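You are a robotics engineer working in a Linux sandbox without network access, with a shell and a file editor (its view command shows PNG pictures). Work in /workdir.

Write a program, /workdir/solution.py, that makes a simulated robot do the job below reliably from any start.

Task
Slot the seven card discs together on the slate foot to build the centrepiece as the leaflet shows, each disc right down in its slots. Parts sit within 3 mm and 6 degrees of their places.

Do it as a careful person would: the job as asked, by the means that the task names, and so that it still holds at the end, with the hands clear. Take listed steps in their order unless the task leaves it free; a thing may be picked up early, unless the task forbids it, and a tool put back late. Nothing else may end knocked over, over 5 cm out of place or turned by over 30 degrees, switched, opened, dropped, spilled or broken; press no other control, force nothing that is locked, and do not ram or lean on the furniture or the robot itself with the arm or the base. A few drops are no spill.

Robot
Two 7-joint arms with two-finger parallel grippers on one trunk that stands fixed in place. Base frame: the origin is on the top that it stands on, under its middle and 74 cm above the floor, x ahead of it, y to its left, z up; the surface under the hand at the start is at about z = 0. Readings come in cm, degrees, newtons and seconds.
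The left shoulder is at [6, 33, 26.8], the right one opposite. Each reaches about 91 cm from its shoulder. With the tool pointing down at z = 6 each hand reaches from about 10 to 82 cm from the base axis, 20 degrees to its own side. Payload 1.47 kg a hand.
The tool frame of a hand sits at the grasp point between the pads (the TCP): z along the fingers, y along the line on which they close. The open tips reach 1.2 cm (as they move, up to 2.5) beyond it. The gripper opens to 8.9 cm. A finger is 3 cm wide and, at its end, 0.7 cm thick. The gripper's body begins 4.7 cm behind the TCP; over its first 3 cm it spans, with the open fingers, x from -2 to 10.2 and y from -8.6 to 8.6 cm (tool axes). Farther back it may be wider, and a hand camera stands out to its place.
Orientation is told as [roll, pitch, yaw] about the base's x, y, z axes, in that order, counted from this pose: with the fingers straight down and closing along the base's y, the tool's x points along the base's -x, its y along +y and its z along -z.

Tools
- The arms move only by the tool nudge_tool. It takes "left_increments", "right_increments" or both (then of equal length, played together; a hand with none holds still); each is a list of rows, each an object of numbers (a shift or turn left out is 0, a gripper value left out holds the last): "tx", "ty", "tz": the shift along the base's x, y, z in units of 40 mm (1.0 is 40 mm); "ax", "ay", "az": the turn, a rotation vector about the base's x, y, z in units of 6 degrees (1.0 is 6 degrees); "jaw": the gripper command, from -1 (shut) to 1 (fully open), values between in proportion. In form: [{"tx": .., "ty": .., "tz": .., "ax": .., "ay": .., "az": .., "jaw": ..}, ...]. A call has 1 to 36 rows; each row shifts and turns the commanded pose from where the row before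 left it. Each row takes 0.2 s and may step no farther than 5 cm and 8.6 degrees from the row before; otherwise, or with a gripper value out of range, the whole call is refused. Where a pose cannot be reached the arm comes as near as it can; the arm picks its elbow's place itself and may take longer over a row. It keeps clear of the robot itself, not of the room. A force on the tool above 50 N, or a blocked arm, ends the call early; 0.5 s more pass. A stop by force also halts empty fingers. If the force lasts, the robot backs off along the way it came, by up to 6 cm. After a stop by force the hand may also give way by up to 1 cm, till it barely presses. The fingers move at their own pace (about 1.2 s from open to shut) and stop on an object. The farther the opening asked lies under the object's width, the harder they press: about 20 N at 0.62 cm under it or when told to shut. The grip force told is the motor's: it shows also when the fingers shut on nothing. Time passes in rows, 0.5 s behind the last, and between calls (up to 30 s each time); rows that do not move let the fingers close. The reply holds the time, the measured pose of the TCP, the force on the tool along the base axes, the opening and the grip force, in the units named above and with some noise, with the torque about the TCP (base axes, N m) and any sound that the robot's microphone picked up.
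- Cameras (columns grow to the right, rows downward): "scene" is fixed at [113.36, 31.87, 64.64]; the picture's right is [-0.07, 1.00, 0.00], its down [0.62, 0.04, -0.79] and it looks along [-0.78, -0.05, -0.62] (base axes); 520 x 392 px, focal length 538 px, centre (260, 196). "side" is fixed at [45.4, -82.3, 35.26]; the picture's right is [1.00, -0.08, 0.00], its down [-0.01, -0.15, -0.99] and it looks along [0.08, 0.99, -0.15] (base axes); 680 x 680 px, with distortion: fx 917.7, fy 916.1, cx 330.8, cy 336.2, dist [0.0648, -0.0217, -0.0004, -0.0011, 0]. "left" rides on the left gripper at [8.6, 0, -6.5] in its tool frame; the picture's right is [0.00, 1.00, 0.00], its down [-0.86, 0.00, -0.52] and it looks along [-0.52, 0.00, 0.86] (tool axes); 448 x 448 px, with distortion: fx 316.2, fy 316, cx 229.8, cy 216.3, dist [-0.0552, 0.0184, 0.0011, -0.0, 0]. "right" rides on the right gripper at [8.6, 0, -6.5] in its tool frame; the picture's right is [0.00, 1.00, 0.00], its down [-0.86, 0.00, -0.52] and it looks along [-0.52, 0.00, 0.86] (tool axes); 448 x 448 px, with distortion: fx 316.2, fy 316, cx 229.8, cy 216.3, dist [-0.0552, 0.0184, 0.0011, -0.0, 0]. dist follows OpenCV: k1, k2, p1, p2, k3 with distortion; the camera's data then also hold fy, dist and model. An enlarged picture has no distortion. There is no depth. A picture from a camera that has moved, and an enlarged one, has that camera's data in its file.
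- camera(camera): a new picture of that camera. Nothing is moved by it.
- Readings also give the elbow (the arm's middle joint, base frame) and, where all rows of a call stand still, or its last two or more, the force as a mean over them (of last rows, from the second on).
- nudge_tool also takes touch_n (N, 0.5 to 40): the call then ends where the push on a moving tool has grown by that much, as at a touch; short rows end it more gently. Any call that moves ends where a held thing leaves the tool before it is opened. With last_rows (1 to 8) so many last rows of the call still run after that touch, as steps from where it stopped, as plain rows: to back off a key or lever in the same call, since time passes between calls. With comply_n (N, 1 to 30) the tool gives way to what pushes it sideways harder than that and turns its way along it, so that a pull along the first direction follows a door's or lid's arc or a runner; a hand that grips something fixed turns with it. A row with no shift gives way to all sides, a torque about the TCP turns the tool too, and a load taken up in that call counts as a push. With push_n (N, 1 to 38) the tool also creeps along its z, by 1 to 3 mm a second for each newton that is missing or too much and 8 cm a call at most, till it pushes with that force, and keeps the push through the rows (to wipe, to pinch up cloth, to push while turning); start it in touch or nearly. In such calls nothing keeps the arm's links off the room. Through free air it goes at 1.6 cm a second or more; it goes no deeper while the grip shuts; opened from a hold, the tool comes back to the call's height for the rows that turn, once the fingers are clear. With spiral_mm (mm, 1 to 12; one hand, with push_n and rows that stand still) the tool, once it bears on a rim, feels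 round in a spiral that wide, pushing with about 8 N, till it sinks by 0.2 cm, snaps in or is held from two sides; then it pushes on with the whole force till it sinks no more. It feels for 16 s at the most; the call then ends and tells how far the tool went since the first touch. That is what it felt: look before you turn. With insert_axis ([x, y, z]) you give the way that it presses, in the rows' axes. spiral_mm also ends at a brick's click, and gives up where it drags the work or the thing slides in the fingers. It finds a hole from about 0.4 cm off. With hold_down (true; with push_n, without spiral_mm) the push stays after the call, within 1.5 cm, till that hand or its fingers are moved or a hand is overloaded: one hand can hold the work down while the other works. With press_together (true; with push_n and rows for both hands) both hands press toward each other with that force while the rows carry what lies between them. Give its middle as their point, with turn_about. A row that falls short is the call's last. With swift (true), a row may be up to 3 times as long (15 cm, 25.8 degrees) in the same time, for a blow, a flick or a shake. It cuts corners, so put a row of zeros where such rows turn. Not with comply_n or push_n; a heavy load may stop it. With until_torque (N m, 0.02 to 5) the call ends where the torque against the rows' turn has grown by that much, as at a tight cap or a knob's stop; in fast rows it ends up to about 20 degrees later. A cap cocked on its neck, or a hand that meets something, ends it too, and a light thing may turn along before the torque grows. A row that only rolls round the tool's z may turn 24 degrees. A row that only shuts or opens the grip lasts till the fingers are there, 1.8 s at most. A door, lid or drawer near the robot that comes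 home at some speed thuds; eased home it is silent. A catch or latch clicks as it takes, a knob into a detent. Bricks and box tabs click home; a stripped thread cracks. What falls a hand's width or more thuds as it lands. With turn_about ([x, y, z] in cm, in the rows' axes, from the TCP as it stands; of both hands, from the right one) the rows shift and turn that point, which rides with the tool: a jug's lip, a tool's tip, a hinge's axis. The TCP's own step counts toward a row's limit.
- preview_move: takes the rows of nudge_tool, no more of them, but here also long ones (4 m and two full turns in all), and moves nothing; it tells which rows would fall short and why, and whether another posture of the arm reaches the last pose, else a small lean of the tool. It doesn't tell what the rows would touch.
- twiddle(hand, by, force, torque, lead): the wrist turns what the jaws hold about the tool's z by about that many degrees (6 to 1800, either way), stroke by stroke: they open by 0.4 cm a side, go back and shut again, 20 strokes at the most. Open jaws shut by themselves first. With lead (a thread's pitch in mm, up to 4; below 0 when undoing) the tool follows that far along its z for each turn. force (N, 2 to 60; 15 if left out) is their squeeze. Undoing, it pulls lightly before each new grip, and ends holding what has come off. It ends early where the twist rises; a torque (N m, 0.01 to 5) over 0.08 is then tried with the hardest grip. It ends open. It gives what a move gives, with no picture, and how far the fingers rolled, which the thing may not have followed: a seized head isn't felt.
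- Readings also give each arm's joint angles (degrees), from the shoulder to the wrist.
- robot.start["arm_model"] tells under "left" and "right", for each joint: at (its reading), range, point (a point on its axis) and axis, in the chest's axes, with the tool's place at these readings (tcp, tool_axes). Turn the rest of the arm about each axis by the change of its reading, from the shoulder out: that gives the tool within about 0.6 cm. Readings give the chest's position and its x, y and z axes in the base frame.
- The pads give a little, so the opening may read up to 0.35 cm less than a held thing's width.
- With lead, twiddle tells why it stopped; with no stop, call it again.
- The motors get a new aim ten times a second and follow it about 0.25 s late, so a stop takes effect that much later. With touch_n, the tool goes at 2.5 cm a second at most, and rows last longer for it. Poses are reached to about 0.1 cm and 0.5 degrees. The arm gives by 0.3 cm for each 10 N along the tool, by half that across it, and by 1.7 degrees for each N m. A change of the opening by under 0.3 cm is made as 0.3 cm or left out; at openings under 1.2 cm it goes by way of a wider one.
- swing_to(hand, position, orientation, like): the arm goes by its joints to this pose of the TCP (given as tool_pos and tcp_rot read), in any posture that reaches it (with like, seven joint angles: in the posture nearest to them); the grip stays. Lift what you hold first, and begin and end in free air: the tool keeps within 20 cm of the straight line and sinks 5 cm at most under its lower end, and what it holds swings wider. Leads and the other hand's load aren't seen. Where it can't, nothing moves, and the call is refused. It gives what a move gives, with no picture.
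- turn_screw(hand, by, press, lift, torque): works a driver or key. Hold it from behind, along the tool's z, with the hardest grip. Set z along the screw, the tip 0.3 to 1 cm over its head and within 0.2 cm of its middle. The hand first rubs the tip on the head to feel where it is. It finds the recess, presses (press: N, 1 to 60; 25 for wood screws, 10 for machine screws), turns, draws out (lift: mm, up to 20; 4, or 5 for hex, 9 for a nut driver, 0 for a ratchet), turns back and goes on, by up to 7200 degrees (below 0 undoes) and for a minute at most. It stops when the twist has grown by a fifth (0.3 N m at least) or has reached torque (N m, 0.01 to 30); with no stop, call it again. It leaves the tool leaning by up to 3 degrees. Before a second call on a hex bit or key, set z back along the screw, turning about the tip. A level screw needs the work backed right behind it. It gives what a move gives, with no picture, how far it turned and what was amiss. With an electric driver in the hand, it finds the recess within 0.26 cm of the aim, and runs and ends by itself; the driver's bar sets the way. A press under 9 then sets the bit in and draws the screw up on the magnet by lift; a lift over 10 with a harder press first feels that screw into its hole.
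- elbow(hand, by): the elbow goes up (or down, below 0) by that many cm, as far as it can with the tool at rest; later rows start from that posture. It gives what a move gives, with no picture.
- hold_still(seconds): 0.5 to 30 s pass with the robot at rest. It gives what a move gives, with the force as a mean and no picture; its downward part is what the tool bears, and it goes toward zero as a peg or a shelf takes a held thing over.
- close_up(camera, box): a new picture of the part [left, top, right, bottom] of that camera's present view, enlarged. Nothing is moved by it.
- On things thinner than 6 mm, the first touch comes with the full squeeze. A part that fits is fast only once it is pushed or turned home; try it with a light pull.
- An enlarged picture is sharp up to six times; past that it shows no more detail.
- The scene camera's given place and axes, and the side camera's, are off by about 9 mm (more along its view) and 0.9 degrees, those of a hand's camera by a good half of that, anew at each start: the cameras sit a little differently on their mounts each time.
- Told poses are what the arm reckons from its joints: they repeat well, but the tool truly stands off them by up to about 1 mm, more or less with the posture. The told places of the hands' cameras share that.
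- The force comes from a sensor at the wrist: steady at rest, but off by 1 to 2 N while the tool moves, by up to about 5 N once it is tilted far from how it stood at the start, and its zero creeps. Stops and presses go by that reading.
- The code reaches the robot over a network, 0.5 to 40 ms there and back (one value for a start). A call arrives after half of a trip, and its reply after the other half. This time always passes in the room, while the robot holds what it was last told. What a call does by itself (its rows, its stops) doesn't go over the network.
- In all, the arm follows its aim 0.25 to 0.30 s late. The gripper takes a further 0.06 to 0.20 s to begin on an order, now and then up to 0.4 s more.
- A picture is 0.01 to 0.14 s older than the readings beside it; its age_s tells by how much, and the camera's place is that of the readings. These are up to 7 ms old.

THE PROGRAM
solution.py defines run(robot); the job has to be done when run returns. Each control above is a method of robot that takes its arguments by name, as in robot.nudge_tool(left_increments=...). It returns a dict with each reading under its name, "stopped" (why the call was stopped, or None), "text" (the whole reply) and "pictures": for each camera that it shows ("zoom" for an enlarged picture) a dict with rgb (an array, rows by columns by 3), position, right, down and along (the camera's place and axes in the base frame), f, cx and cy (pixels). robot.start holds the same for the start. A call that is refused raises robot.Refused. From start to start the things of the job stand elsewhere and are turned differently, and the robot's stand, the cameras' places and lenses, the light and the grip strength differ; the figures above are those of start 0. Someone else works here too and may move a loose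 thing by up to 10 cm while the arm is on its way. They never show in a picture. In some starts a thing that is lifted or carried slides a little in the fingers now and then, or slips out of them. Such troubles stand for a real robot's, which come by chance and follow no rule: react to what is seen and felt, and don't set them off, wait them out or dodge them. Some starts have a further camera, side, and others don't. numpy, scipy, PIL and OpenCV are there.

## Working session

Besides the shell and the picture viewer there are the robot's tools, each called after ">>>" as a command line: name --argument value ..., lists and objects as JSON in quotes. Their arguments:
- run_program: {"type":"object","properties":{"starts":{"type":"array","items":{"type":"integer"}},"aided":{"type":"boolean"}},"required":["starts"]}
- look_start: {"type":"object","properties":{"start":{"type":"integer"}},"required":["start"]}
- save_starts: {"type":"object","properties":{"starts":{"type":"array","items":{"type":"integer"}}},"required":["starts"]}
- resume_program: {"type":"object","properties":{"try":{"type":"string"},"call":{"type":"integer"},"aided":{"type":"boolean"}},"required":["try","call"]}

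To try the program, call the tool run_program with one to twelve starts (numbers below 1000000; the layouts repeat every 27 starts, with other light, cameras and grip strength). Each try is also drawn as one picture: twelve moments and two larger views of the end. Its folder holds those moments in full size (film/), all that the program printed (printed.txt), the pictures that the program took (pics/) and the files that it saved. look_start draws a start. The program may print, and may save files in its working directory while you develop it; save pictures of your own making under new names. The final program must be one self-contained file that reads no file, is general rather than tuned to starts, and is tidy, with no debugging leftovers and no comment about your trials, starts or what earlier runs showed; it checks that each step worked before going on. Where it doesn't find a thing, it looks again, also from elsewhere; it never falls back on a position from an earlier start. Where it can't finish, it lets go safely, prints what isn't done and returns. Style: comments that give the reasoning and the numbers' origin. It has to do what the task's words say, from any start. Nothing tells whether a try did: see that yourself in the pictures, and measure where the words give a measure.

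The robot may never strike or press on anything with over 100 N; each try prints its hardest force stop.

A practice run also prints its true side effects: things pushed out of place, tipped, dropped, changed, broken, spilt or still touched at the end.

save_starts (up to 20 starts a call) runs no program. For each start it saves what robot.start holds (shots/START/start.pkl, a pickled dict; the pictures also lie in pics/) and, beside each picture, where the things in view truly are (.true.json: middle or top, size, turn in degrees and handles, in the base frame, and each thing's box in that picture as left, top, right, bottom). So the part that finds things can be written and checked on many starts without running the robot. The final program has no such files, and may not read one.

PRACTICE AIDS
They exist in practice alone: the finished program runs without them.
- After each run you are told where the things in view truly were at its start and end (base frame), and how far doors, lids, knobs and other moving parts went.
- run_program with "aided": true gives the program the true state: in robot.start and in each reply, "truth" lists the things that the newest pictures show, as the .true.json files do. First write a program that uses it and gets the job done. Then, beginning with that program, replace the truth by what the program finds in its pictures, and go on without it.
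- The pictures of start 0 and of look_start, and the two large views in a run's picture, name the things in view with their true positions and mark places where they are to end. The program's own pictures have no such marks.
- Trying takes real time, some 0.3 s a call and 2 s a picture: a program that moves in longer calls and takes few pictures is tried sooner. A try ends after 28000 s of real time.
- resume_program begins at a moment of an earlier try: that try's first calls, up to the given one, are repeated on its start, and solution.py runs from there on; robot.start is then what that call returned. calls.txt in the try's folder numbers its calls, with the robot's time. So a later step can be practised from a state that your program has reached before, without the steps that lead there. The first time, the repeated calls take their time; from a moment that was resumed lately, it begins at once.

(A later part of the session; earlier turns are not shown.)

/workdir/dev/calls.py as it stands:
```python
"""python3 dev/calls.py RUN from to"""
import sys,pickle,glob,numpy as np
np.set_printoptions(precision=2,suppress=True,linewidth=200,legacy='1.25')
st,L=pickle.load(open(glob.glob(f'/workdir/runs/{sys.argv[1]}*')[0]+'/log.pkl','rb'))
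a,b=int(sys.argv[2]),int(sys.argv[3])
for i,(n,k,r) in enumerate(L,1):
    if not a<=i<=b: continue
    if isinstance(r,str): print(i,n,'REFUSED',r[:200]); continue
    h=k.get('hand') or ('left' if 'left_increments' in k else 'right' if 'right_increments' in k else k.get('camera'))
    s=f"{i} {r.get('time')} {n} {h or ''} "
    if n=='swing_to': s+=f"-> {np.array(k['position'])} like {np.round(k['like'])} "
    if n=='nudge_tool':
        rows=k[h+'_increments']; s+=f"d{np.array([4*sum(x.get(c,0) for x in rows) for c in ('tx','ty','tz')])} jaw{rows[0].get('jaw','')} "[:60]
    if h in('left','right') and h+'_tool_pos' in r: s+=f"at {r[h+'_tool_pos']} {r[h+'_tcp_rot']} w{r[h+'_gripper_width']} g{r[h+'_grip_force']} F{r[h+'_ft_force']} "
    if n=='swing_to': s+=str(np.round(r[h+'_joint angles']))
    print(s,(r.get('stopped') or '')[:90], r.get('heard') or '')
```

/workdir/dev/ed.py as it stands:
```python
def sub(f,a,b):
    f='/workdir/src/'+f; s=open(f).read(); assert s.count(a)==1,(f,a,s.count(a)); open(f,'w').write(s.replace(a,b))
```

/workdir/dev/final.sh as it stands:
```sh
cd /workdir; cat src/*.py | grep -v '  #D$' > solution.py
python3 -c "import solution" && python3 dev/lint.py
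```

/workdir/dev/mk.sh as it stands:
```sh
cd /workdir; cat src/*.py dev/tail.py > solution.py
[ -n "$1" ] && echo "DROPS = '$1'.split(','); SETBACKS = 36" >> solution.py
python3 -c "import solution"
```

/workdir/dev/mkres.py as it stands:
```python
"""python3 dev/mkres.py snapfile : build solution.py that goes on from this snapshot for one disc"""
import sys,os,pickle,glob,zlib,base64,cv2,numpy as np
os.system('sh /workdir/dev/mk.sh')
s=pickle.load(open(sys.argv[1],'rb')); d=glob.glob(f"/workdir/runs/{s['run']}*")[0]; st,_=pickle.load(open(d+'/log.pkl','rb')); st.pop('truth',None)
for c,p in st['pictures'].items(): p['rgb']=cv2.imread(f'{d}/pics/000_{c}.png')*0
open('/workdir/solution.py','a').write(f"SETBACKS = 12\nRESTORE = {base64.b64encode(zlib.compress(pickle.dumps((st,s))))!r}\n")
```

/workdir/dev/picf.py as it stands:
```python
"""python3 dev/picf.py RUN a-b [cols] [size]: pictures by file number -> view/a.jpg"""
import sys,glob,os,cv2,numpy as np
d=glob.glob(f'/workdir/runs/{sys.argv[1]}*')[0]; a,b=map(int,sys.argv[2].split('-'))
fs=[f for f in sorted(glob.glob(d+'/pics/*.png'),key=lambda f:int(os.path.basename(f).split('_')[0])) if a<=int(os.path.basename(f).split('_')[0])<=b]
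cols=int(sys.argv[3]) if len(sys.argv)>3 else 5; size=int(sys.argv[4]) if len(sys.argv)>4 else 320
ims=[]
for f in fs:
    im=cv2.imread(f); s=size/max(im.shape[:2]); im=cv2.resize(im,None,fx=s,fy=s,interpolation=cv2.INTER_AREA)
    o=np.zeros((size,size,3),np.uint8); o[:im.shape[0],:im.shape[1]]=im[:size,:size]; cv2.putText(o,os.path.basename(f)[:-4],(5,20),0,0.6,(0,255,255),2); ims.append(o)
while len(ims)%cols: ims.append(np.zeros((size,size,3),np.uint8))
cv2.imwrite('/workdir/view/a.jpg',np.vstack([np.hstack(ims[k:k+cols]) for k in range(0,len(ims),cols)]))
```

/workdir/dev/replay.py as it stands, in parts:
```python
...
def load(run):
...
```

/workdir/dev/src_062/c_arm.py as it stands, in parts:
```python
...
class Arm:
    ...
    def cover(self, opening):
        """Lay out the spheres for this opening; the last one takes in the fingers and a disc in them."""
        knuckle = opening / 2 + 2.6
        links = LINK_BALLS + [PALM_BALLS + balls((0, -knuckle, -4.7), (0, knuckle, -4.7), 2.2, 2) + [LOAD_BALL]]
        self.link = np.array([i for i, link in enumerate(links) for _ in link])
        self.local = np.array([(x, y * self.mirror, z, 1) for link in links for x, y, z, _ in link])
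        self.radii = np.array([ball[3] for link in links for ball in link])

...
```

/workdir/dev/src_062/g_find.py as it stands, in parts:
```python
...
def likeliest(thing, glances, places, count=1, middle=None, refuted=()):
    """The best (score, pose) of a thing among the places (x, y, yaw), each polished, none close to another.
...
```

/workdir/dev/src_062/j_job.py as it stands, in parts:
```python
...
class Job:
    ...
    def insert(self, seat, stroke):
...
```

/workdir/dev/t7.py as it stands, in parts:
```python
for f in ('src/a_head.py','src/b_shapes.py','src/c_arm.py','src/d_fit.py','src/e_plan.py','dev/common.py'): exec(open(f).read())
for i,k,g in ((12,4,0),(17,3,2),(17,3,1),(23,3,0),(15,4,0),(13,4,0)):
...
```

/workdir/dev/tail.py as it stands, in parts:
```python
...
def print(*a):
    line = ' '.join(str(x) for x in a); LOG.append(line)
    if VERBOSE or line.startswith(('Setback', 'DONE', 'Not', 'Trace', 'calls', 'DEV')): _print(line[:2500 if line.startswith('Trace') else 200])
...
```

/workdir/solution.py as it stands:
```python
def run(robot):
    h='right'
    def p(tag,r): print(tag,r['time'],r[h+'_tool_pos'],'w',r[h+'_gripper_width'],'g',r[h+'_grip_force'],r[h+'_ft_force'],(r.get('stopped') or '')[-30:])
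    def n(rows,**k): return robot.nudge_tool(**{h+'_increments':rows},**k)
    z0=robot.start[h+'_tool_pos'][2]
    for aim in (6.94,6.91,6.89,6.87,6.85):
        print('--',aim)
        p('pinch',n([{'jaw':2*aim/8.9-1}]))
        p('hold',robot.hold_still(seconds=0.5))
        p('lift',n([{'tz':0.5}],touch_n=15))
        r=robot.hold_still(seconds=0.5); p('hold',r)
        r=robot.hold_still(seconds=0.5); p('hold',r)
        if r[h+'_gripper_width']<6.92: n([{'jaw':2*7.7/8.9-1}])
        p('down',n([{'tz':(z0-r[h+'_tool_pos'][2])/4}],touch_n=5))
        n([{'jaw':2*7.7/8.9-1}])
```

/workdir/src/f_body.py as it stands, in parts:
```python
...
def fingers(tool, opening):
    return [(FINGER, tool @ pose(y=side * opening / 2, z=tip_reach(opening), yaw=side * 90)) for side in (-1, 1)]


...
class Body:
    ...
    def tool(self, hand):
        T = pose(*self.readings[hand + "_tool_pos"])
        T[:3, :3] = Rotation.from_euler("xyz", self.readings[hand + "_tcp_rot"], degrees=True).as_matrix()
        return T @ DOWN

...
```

```bash
cd /workdir; cat > /tmp/s.py <<'E'
import pickle,numpy as np
np.set_printoptions(precision=2,suppress=True)
s=pickle.load(open('snaps/063_start157_0217.pkl','rb'))
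th=[]
for kind,name,T,discs in s['things']:
    print(kind,name,T[:3,3],[(c,(T@p)[:3,3]) for c,p in discs])
    if name=='rack for 4': discs=[d for d in discs if d[0]!='green']
    th.append((kind,name,T,discs))
th.append(('Stray','loose green disc',None,[('green',None)]))
s['things']=th; s['near']=np.array([46.6,22.8,1.3]); print(s['errors'].keys())
pickle.dump(s,open('snaps/x157.pkl','wb'))
E
python3 /tmp/s.py; python3 dev/mkres.py snaps/x157.pkl; cat >> solution.py <<'E'
_resume=resume
def resume(rec):
    job=_resume(rec); job.body.exits['right']=None; job.body.arms['right'].cover(RIM_GAP); return job
E
python3 -c "import solution"
```

```text
Tower foot [43.92 30.28 -0.01] [('pink', array([42.65, 28.74,  5.59])), ('pink', array([45.2 , 31.82,  5.59])), ('grey', array([45.46, 29.  ,  9.19])), ('grey', array([42.39, 31.56,  9.19]))]
Leaflet leaflet [29. 57.  0.] []
Rack rack for 4 [29.63 15.72 -0.06] [('green', array([33.92,  8.67,  4.14])), ('gold', array([25.34, 22.76,  4.14]))]
Rack rack for 3 [56.64 44.17 -0.02] [('green', array([56.64, 44.17,  4.18]))]
dict_keys(['left', 'right'])
```

>>> resume_program --try "062_start157" --call 471

```text
start 157: the program ran to its end; ended at 808 s after 84 calls; force stops 0; side effects: none; picture: runs/066_start157/film.png
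truly, at the start (base frame, cm): slate foot middle [43.8, 30.3, 2.8], turned 50.0 degrees; slotted disc middle [31.0, 13.6, 4.2], turned 32.0 degrees; slotted disc middle [55.7, 49.7, 4.2], turned 11.0 degrees; slotted disc middle [28.1, 18.2, 4.2], turned 32.0 degrees; slotted disc middle [57.7, 38.9, 4.2], turned 11.0 degrees; slotted disc middle [33.9, 8.9, 4.2], turned 32.0 degrees; slotted disc middle [56.7, 44.3, 4.2], turned 11.0 degrees; slotted disc middle [25.2, 22.9, 4.2], turned 32.0 degrees; leaflet middle [29.3, 56.6, 13.3], turned 55.0 degrees; disc rack middle [56.8, 44.3, 0.8], turned 11.0 degrees; disc rack middle [29.6, 16.0, 0.8], turned 32.0 degrees
truly, at the end (base frame, cm): slate foot middle [43.8, 30.3, 2.8], turned 50.0 degrees; slotted disc middle [45.1, 31.8, 5.6], turned -40.0 degrees; slotted disc middle [42.5, 28.8, 5.6], turned -40.0 degrees; slotted disc middle [42.3, 31.6, 9.2], turned 50.0 degrees; slotted disc middle [45.4, 29.0, 9.2], turned 50.0 degrees; slotted disc middle [45.1, 31.8, 12.8], turned -40.0 degrees; slotted disc middle [56.7, 44.3, 4.2], turned 11.0 degrees; slotted disc middle [25.3, 22.9, 4.2], turned 31.0 degrees; disc rack middle [56.8, 44.3, 0.8], turned 11.0 degrees; leaflet middle [29.3, 56.6, 13.3], turned 55.0 degrees; disc rack middle [29.6, 15.9, 0.8], turned 31.0 degrees
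DONE 808.3
calls 84 cpu 16
```

```bash
cd /workdir; python3 dev/calls.py 066_start157 28 56 | cut -c1-190; python3 dev/picf.py 062_start150 330-900 10 190; ls runs/062_start150/pics | grep -c png
```

```text
28 732.2 nudge_tool right d[0 0 0] jaw0.7303370786516854 at [46.83, 22.31, 2.26] [-0.3, -19.9, 105.8] w7.68 g0.0 F[-0.5, -0.2, 0.2]   
29 733.4 nudge_tool right d[0 0 0] jaw0.5550561797752809 at [46.82, 22.31, 2.27] [-0.2, -19.9, 105.8] w7.0 g0.1 F[-0.6, -0.3, 0.4]   
30 734.4 hold_still    
31 735.4 nudge_tool right d[0 0 0] jaw0.7303370786516854 at [46.82, 22.31, 2.26] [-0.2, -19.9, 105.8] w7.68 g0.0 F[-0.4, -0.1, 0.1]   
32 736.5 nudge_tool right d[0 0 0] jaw0.5494382022471909 at [46.82, 22.31, 2.27] [-0.2, -19.9, 105.8] w7.0 g2.7 F[-0.8, -0.3, 0.5]   
33 737.5 hold_still    
34 739.0 nudge_tool right d[0. 0. 2.] jaw at [46.79, 22.33, 4.26] [-0.3, -19.9, 105.8] w7.0 g1.7 F[-0.3, -0.6, 0.1]   
35 741.1 nudge_tool right d[ 0.  0. 16.] jaw at [46.77, 22.32, 20.29] [-0.2, -19.9, 105.8] w7.0 g2.0 F[-0.3, -0.1, -0.4]   
36 742.1 hold_still    
37 None close_up right   
38 745.3 nudge_tool left d[0 0 0] jaw-0.4606741573033708 at [48.28, 44.31, 42.4] [0.2, -0.2, -164.9] w2.4 g0.0 F[0.2, 0.2, -0.6]   
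39 747.0 swing_to right -> [28.78 10.2  25.79] like [ 39.  12.   1. 109.  52.  86.  84.] at [28.77, 10.16, 25.78] [35.0, -46.5, 103.3] w7.0 g2.3 F[-0.7, 0.0, 0.2] [ 38.  12.   1. 109.  52.  
40 748.5 swing_to left -> [48.27 44.31 50.35] like [-14.   3.  -2.  66.   0. 111.  -0.] at [48.3, 44.35, 50.38] [0.1, -0.3, -164.9] w2.4 g0.0 F[-0.1, 0.0, -0.8] [ -6.   4. -10.  66.   1. 111
41 749.8 swing_to left -> [40.76 42.34 58.33] like [-14.   2.  -1.  50.   0. 128.  -0.] at [40.8, 42.31, 58.36] [0.1, -0.3, -165.0] w2.4 g0.0 F[0.1, 0.4, -0.2] [ -6.   2. -10.  50.   0. 128.
42 751.9 swing_to left -> [36.38 13.68 55.82] like [-46. -39.  23. 103.  63. 111.  46.] at [36.38, 13.66, 55.82] [37.9, -23.0, -139.4] w2.4 g0.0 F[0.2, 0.2, -0.6] [-42. -38.  22. 103.  61. 1
43 753.5 swing_to left -> [25.54 20.57 35.82] like [-41. -69.   9. 150.  52. 111.  24.] at [25.5, 20.59, 35.81] [38.1, -23.0, -139.4] w2.4 g0.0 F[0.1, 0.1, -0.6] [-39. -69.   8. 151.  51. 11
44 754.5 hold_still    
45 None close_up right   
46 757.8 nudge_tool left d[ 1.12 -4.43 -4.7 ] jaw at [26.7, 16.13, 31.14] [38.2, -23.2, -139.5] w2.4 g0.0 F[0.3, 0.3, -0.6]   
47 760.5 nudge_tool left d[ 0.88 -3.67 -3.96] jaw at [27.5, 12.47, 27.13] [38.2, -23.3, -139.0] w2.4 g0.1 F[0.2, 0.5, -0.6]   
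48 761.7 nudge_tool left d[ 0.04 -0.    0.03] jaw at [27.53, 12.49, 27.17] [38.2, -23.3, -139.0] w2.4 g0.0 F[0.3, 0.1, -0.9]   
49 762.8 nudge_tool left d[ 0.03 -0.02  0.  ] jaw at [27.64, 12.5, 27.18] [38.2, -23.3, -139.0] w2.4 g0.0 F[0.0, 0.2, -0.6]   
50 764.0 nudge_tool left d[-0.04 -0.02 -0.  ] jaw at [27.57, 12.4, 27.17] [38.2, -23.3, -139.0] w2.4 g0.1 F[0.0, 0.3, -0.8]   
51 765.1 nudge_tool left d[0.   0.04 0.  ] jaw at [27.55, 12.52, 27.19] [38.2, -23.3, -139.0] w2.4 g0.1 F[0.1, 0.4, -0.5]   
52 766.5 nudge_tool left d[0 0 0] jaw-1.0 at [27.55, 12.52, 27.19] [38.2, -23.3, -139.0] w0.24 g24.5 F[0.1, 0.2, -0.5]   
53 767.6 nudge_tool right d[0 0 0] jaw0.9550561797752806 at [28.78, 10.19, 25.77] [35.1, -46.5, 103.3] w8.64 g0.0 F[-0.8, 0.1, 0.2]   
54 769.2 nudge_tool right d[ 8.36 -5.34  6.77] jaw at [37.11, 4.78, 32.51] [35.1, -46.5, 103.3] w8.64 g0.1 F[-0.7, 0.0, 0.2]   
55 770.9 nudge_tool right d[0 0 0] jaw-0.5955056179775281 at [37.05, 4.77, 32.52] [35.1, -46.5, 103.3] w1.8 g0.2 F[-0.8, 0.2, 0.2]   
56 772.4 swing_to right -> [37.01  4.79 40.49] like [ 27.  16.   0.  81.  49. 110.  94.] at [36.98, 4.78, 40.49] [35.0, -46.4, 103.3] w1.8 g0.1 F[-1.0, 0.1, 0.2] [ 29.  16.  -2.  81.  50. 11
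205
```

View /workdir/view/a.jpg

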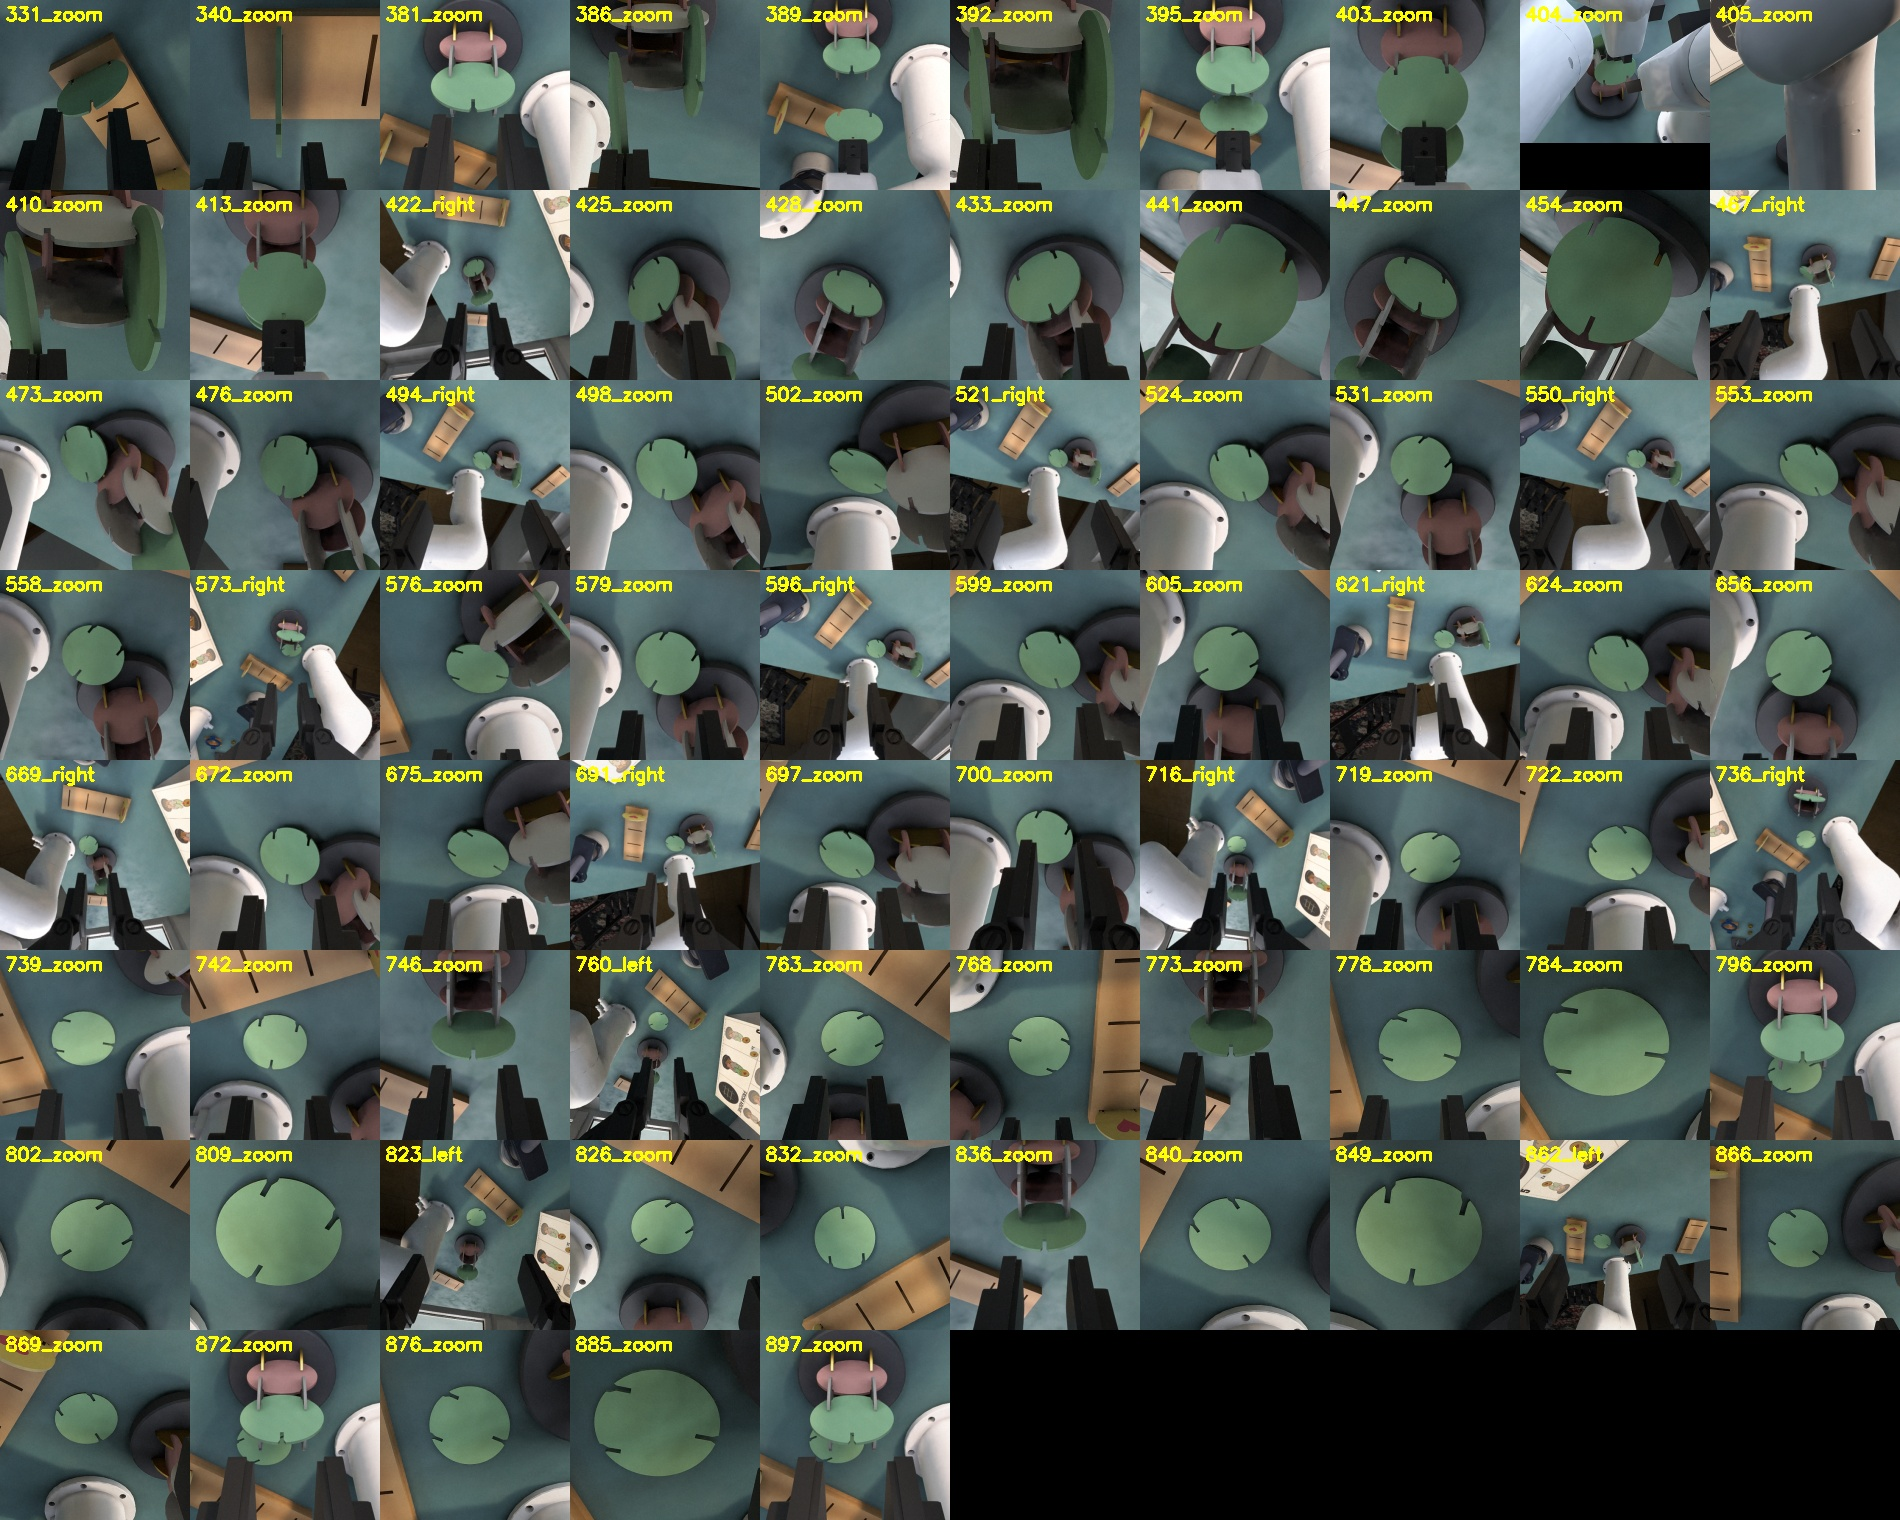

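```bash
cd /workdir; python3 - <<'E'
import pickle,numpy as np
s=pickle.load(open('snaps/x157.pkl','rb')); s['near']=np.array([40,9,0.1]); pickle.dump(s,open('snaps/x157b.pkl','wb'))
import json
for n in ('316_zoom','357_zoom'): print(json.load(open(f'runs/062_start157/pics/{n}.json')))
E
python3 dev/mkres.py snaps/x157b.pkl; cat >> solution.py <<'E'
_resume=resume
def resume(rec):
    job=_resume(rec)
    for h in HANDS:
        if job.body.tool(h)[2,3]<6: job.body.exits[h]=None; job.body.arms[h].cover(RIM_GAP)
    return job
E
python3 -c "import solution"
```

```text
{'position': [48.74, 14.59, 13.04], 'right': [0.5241, -0.8516, 0.0019], 'down': [-0.731, -0.4487, 0.5141], 'along': [-0.4369, -0.2709, -0.8578], 'f': 645.2, 'cx': 222.4, 'cy': 212.3, 'age_s': 0.027}
{'position': [48.06, 4.41, 13.12], 'right': [-0.6378, -0.7702, 0.0009], 'down': [-0.6597, 0.5469, 0.5156], 'along': [-0.3976, 0.3282, -0.8569], 'f': 645.2, 'cx': 222.4, 'cy': 213.3, 'age_s': 0.016}
```

>>> resume_program --try "062_start157" --call 282

```text
start 157: the program ran to its end; ended at 583 s after 125 calls; force stops 0; side effects: none; picture: runs/067_start157/film.png
truly, at the start (base frame, cm): slate foot middle [43.8, 30.3, 2.8], turned 50.0 degrees; slotted disc middle [31.0, 13.6, 4.2], turned 32.0 degrees; slotted disc middle [55.7, 49.7, 4.2], turned 11.0 degrees; slotted disc middle [28.1, 18.2, 4.2], turned 32.0 degrees; slotted disc middle [57.7, 38.9, 4.2], turned 11.0 degrees; slotted disc middle [33.9, 8.9, 4.2], turned 32.0 degrees; slotted disc middle [56.7, 44.3, 4.2], turned 11.0 degrees; slotted disc middle [25.2, 22.9, 4.2], turned 32.0 degrees; leaflet middle [29.3, 56.6, 13.3], turned 55.0 degrees; disc rack middle [56.8, 44.3, 0.8], turned 11.0 degrees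; disc rack middle [29.6, 16.0, 0.8], turned 32.0 degrees
truly, at the end (base frame, cm): slate foot middle [43.8, 30.3, 2.8], turned 50.0 degrees; slotted disc middle [45.1, 31.8, 5.6], turned -40.0 degrees; slotted disc middle [42.6, 28.8, 5.6], turned -40.0 degrees; slotted disc middle [42.3, 31.6, 9.2], turned 50.0 degrees; slotted disc middle [45.4, 29.0, 9.2], turned 50.0 degrees; slotted disc middle [45.1, 31.9, 12.8], turned 140.0 degrees; slotted disc middle [56.7, 44.3, 4.2], turned 11.0 degrees; slotted disc middle [25.3, 22.9, 4.2], turned 31.0 degrees; disc rack middle [56.8, 44.3, 0.8], turned 11.0 degrees; leaflet middle [29.3, 56.6, 13.3], turned 55.0 degrees; disc rack middle [29.7, 15.9, 0.8], turned 31.0 degrees
DONE 582.6
calls 125 cpu 26
```

```bash
cd /workdir; python3 - <<'E'
import pickle
st,L=pickle.load(open('runs/067_start157/log.pkl','rb'))
on=0
for i,(c,k,r) in enumerate(L,1):
    if isinstance(r,str): continue
    for h in('left','right'):
        if h+'_gripper_width' in r and 6.7<r[h+'_gripper_width']<7.2:
            rows=k.get(h+'_increments') or [{}]
            print(i,c,h,round((rows[0]['jaw']+1)*4.45,3) if 'jaw' in rows[0] else '',r[h+'_tool_pos'],r[h+'_gripper_width'],r[h+'_grip_force'],r[h+'_ft_force'],(r.get('stopped') or '')[:50])
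E
```

```text
37 nudge_tool right 6.92 [41.44, 10.15, 1.88] 7.0 1.3 [-0.5, -1.3, 4.4] 
38 hold_still right  [41.44, 10.16, 1.88] 7.0 1.3 [-0.5, -1.2, 4.5] 
40 nudge_tool right 6.895 [41.43, 10.15, 1.89] 7.0 2.5 [0.2, 0.1, 0.5] 
41 hold_still right  [41.43, 10.15, 1.89] 7.0 2.5 [0.1, 0.0, 0.6] 
42 nudge_tool right  [41.33, 10.1, 2.22] 7.0 2.1 [-0.1, 0.1, -0.2] 
43 nudge_tool right  [39.25, 15.11, 3.01] 7.0 2.9 [-0.5, -0.1, 0.0] 
44 nudge_tool right  [37.7, 14.13, 3.08] 7.0 2.5 [-0.3, 0.2, 0.3] 
62 nudge_tool left 6.92 [37.3, 13.89, 2.17] 6.96 0.8 [-0.1, -0.3, 0.0] 
63 hold_still left  [37.3, 13.89, 2.17] 6.96 0.1 [0.2, -0.2, -0.1] 
65 nudge_tool left 6.895 [37.3, 13.89, 2.17] 6.96 1.8 [0.0, -0.3, 0.1] 
66 hold_still left  [37.3, 13.89, 2.17] 6.96 1.8 [-0.4, -0.2, 0.1] 
67 nudge_tool left  [37.27, 13.82, 4.14] 6.96 1.8 [-0.2, 0.0, -0.5] 
68 nudge_tool left  [37.29, 13.87, 12.22] 6.96 1.8 [0.3, -0.3, -0.3] 
69 hold_still left  [37.28, 13.9, 12.16] 6.96 2.1 [-0.1, -0.4, -0.4] 
71 nudge_tool left  [37.28, 13.89, 12.16] 6.96 2.0 [-0.1, -0.4, -0.4] 
72 swing_to left  [38.67, 17.99, 52.2] 6.96 1.4 [-0.2, -0.1, -0.9] 
73 swing_to left  [34.48, 19.87, 17.12] 6.96 2.5 [0.1, 0.0, -0.5] 
74 swing_to left  [34.53, 19.87, 17.17] 6.96 2.2 [0.1, -0.1, -0.7] 
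75 swing_to left  [34.52, 19.86, 17.16] 6.96 2.2 [0.4, -0.2, -0.5] 
76 swing_to left  [34.53, 19.87, 17.17] 6.96 1.9 [0.3, -0.1, -0.5] 
77 hold_still left  [34.52, 19.87, 17.17] 6.96 2.1 [0.0, 0.0, -0.6] 
79 nudge_tool left  [34.52, 19.87, 17.17] 6.96 2.3 [0.2, -0.1, -0.6] 
80 nudge_tool left  [34.52, 19.87, 17.17] 6.96 2.6 [0.2, 0.0, -0.6] 
81 nudge_tool left  [34.52, 19.87, 17.17] 6.96 2.1 [0.3, 0.1, -0.6] 
82 nudge_tool left  [34.52, 19.87, 17.17] 6.96 1.5 [0.2, -0.1, -0.3] 
83 nudge_tool left  [34.52, 19.87, 17.17] 6.96 2.4 [0.3, 0.2, -0.4] 
84 nudge_tool left  [34.52, 19.87, 17.17] 6.96 2.1 [-0.1, 0.0, -0.4] 
85 nudge_tool left  [34.52, 19.86, 17.16] 6.96 1.9 [-0.2, -0.4, -0.6] 
```

```bash
cd /workdir; sh dev/final.sh; awk 'length>127 {print NR": "$0}' solution.py; grep -n "# The jaws" -A58 solution.py; grep -n -i "debug\|#D\|trial\|start [0-9]\|earlier run\|pickle\|open(" solution.py
```

```text
unused top ['run']
unused methods []
unused attrs set()
UNDEFINED spin top
UNDEFINED flip top
UNDEFINED depth top
UNDEFINED lean top
UNDEFINED self top
2578 lines; long: [(855, 129), (1933, 129)]
['print("The leaflet was not seen anywhere near the work.")', 'return print("All seven discs are down in their slots.")', 'print("Setback:", trouble)', 'print("Not done: these discs were not seen to be down in their slots:"']
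855:         """The way down to a pose among the solids, best in a posture like one given; its last stretch runs along the fingers."""
1829: CAMERA_PLAY = (2, 2, 2)         # how far off a hand's camera can place a thing before that: 5 mm and half a degree, thrice over
1933:                 (_, seen), = likeliest(thing, self.glances[-1:], near[np.hypot(*(near[:, :2] - seen[:2, 3]).T) < RACK_PITCH + 1])
1032:    # The jaws
1033-
1034-    def jaws(self, hand, opening):
1035-        self.call("nudge_tool", **{hand + "_increments": [{"jaw": 2 * opening / FULL_OPENING - 1}]})
1036-        self.arms[hand].cover(max(opening, GAP))
1037-
1038-    def stopped_on(self, hold):
1039-        """Whether the jaws have stopped on something of the disc's size; empty ones reach their aim."""
1040-        opening, force = self.opening(hold.hand), self.readings[hold.hand + "_grip_force"]
1041-        if hold.by_rim:
1042-            # So light a pinch shows partly as force, partly as jaws that stop short.
1043-            return opening < hold.width + 0.2 and force + 20 * (opening - self.rim_pinch) > 1.3
1044-        # The force is no guide here: shut jaws show it when empty, and a disc that only slides makes it dip.
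1045-        return THICK / 2 < opening < 2 * THICK
1046-
1047-    def grips(self, hold):
1048-        """The same, but a second reading has to bear out a doubt: they are noisy, and the jaws can begin late."""
1049-        if not self.stopped_on(hold):
1050-            self.readings.update(self.robot.hold_still(seconds=0.5))
1051-        return self.stopped_on(hold)
1052-
1053-    def weight(self, hand):
1054-        """What the wrist bears, to about 0.1 N, from a zero that creeps."""
1055-        return -self.call("hold_still", seconds=1.0)[hand + "_ft_force"][2]
1056-
1057-    def pinch_rim(self, hand):
1058-        for opening in RIM_PINCHES:
1059-            self.rim_pinch = opening
1060-            self.jaws(hand, RIM_GAP)        # the jaws make no change of under 0.3
1061-            self.jaws(hand, opening)
1062-            if self.call("hold_still", seconds=0.5)[hand + "_grip_force"] >= LIGHT:
1063-                return
1064-
1065-    def pinch(self, hold):
1066-        if hold.by_rim:
1067-            self.pinch_rim(hold.hand)
1068-        else:
1069-            self.jaws(hold.hand, 0)
1070-        if not self.grips(hold):
1071-            self.jaws(hold.hand, hold.opening)
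1072-            raise Trouble(f"the fingers did not close on the {hold.disc.colour} disc")
1073-
1074-    def let_go(self):
1075-        load, self.load = self.load, None
1076-        self.jaws(load.hand, load.opening)
1077-        return load
1078-
1079-    # Straight moves, close to the work
1080-
1081-    def nudge(self, hand, strides, **options):
1082-        """Play shifts and turns as rows, whose units are 4 cm and 6 degrees; returns why they were stopped, if they were."""
1083-        rows = [dict(zip(("tx", "ty", "tz", "ax", "ay", "az"), (row / (4, 4, 4, 6, 6, 6)).tolist())) for row in strides]
1084-        stopped = self.call("nudge_tool", **{hand + "_increments": rows}, **options)["stopped"]
1085-        if stopped and "on something outside" in stopped:
1086-            raise Bump(f"the {hand} arm was stopped on its way: {stopped}")
1087-        return stopped
1088-
1089-    def move(self, hand, T, step=2.5, rest=0, **options):
1090-        """Go straight to T, and stand still for `rest` rows."""
```

```bash
cd /workdir; cat > /tmp/e.py <<'E'
import sys; sys.path.insert(0,'dev')
from ed import sub
sub('e_plan.py','"""The way down to a pose among the solids, best in a posture like one given; its last stretch runs along the fingers."""','"""The way down to a pose among the solids, best in a posture like one given; it ends along the fingers."""')
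sub('j_job.py','''CAMERA_PLAY = (2, 2, 2)         # how far off a hand's camera can place a thing before that: 5 mm and half a degree, thrice over
''','''CAMERA_PLAY = (2, 2, 2)         # how far off it can place a thing before that: 5 mm and half a degree, thrice over
''')
sub('j_job.py','''                (_, seen), = likeliest(thing, self.glances[-1:], near[np.hypot(*(near[:, :2] - seen[:2, 3]).T) < RACK_PITCH + 1])
''','''                near = near[np.hypot(*(near[:, :2] - seen[:2, 3]).T) < RACK_PITCH + 1]
                (_, seen), = likeliest(thing, self.glances[-1:], near)
''')
E
python3 /tmp/e.py; sh dev/final.sh | tail -2; cp solution.py dev/final_068.py; cp -r src dev/src_068
```

```text
2579 lines; long: []
['print("The leaflet was not seen anywhere near the work.")', 'return print("All seven discs are down in their slots.")', 'print("Setback:", trouble)', 'print("Not done: these discs were not seen to be down in their slots:"']
```

>>> run_program --starts '[159,160,161]'

```text
start 159: the program ran to its end; ended at 625 s after 421 calls; force stops 0; side effects: none; picture: runs/068_start159/film.png
truly, at the start (base frame, cm): slate foot middle [16.5, -2.8, 2.8], turned -86.0 degrees; slotted disc middle [8.7, 18.4, 4.2], turned -78.0 degrees; slotted disc middle [26.1, -20.0, 4.2], turned -93.0 degrees; slotted disc middle [14.1, 19.5, 4.2], turned -78.0 degrees; slotted disc middle [15.1, -19.4, 4.2], turned -93.0 degrees; slotted disc middle [3.3, 17.2, 4.2], turned -78.0 degrees; slotted disc middle [20.6, -19.7, 4.2], turned -93.0 degrees; slotted disc middle [19.5, 20.7, 4.2], turned -78.0 degrees; leaflet middle [52.7, -8.2, 13.3], turned -109.0 degrees; disc rack middle [20.6, -19.8, 0.8], turned -93.0 degrees
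truly, at the end (base frame, cm): slate foot middle [16.5, -2.8, 2.8], turned -86.0 degrees; slotted disc middle [16.7, -4.7, 5.6], turned 4.0 degrees; slotted disc middle [16.4, -0.8, 5.6], turned 4.0 degrees; slotted disc middle [14.5, -2.9, 9.2], turned -86.0 degrees; slotted disc middle [18.5, -2.6, 9.2], turned 95.0 degrees; slotted disc middle [16.4, -0.8, 12.8], turned 4.0 degrees; slotted disc middle [16.7, -4.7, 12.8], turned 4.0 degrees; slotted disc middle [16.6, -2.7, 16.8], turned -86.0 degrees; disc rack middle [20.6, -19.8, 0.8], turned -93.0 degrees; leaflet middle [52.7, -8.2, 13.3], turned -109.0 degrees; disc rack middle [11.5, 18.9, 0.8], turned -78.0 degrees
All seven discs are down in their slots.

start 160: the program ran to its end; ended at 711 s after 472 calls; force stops 0; side effects: none; picture: runs/068_start160/film.png
truly, at the start (base frame, cm): slate foot middle [19.6, -11.4, 2.8], turned -71.0 degrees; slotted disc middle [17.3, 13.0, 4.2], turned -95.0 degrees; slotted disc middle [27.9, -24.7, 4.2], turned -64.0 degrees; slotted disc middle [22.7, 12.5, 4.2], turned -95.0 degrees; slotted disc middle [18.0, -29.5, 4.2], turned -64.0 degrees; slotted disc middle [11.8, 13.5, 4.2], turned -95.0 degrees; slotted disc middle [23.0, -27.1, 4.2], turned -64.0 degrees; slotted disc middle [28.2, 12.1, 4.2], turned -95.0 degrees; leaflet middle [53.1, -3.9, 13.3], turned -89.0 degrees; disc rack middle [20.0, 12.7, 0.8], turned -95.0 degrees; disc rack middle [23.0, -27.2, 0.8], turned -64.0 degrees
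truly, at the end (base frame, cm): slate foot middle [19.6, -11.4, 2.8], turned -71.0 degrees; slotted disc middle [19.0, -9.5, 5.6], turned 19.0 degrees; slotted disc middle [20.3, -13.3, 5.6], turned -161.0 degrees; slotted disc middle [21.5, -10.8, 9.2], turned 110.0 degrees; slotted disc middle [17.7, -12.1, 9.2], turned 109.0 degrees; slotted disc middle [18.9, -9.5, 12.8], turned -161.0 degrees; slotted disc middle [20.3, -13.3, 12.8], turned 19.0 degrees; slotted disc middle [19.6, -11.5, 16.8], turned -70.0 degrees; disc rack middle [23.0, -27.2, 0.8], turned -64.0 degrees; leaflet middle [53.1, -3.9, 13.3], turned -89.0 degrees; disc rack middle [19.8, 12.7, 0.8], turned -95.0 degrees
Setback: a pink disc has slipped out of the fingers
Setback: the grey disc has moved
All seven discs are down in their slots.

start 161: the program ran to its end; ended at 611 s after 392 calls; force stops 0; side effects: none; picture: runs/068_start161/film.png
truly, at the start (base frame, cm): slate foot middle [14.5, -5.9, 2.8], turned -107.0 degrees; slotted disc middle [7.8, 12.5, 4.2], turned -62.0 degrees; slotted disc middle [29.3, -29.8, 4.2], turned -82.0 degrees; slotted disc middle [12.7, 15.1, 4.2], turned -62.0 degrees; slotted disc middle [18.4, -31.4, 4.2], turned -82.0 degrees; slotted disc middle [2.9, 10.0, 4.2], turned -62.0 degrees; slotted disc middle [23.8, -30.6, 4.2], turned -82.0 degrees; slotted disc middle [17.6, 17.6, 4.2], turned -62.0 degrees; leaflet middle [53.0, -2.8, 13.3], turned -98.0 degrees; disc rack middle [23.9, -30.7, 0.8], turned -82.0 degrees
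truly, at the end (base frame, cm): slate foot middle [14.5, -5.9, 2.8], turned -107.0 degrees; slotted disc middle [15.1, -4.0, 5.6], turned -17.0 degrees; slotted disc middle [13.9, -7.8, 5.6], turned -17.0 degrees; slotted disc middle [16.4, -6.5, 9.2], turned 73.0 degrees; slotted disc middle [12.6, -5.4, 9.2], turned 73.0 degrees; slotted disc middle [15.1, -4.0, 12.8], turned -16.0 degrees; slotted disc middle [13.9, -7.8, 12.8], turned -16.0 degrees; slotted disc middle [14.5, -5.9, 16.8], turned -106.0 degrees; disc rack middle [10.2, 13.6, 0.8], turned -62.0 degrees; disc rack middle [23.9, -30.7, 0.8], turned -82.0 degrees; leaflet middle [53.0, -2.8, 13.3], turned -98.0 degrees
All seven discs are down in their slots.
```

```bash
cd /workdir; cmp solution.py dev/final_068.py && echo same; cmp solution.py runs/068_start159/solution.py && echo same_as_run; ls runs | tail -5
```

```text
same
same_as_run
066_start157
067_start157
068_start159
068_start160
068_start161
```

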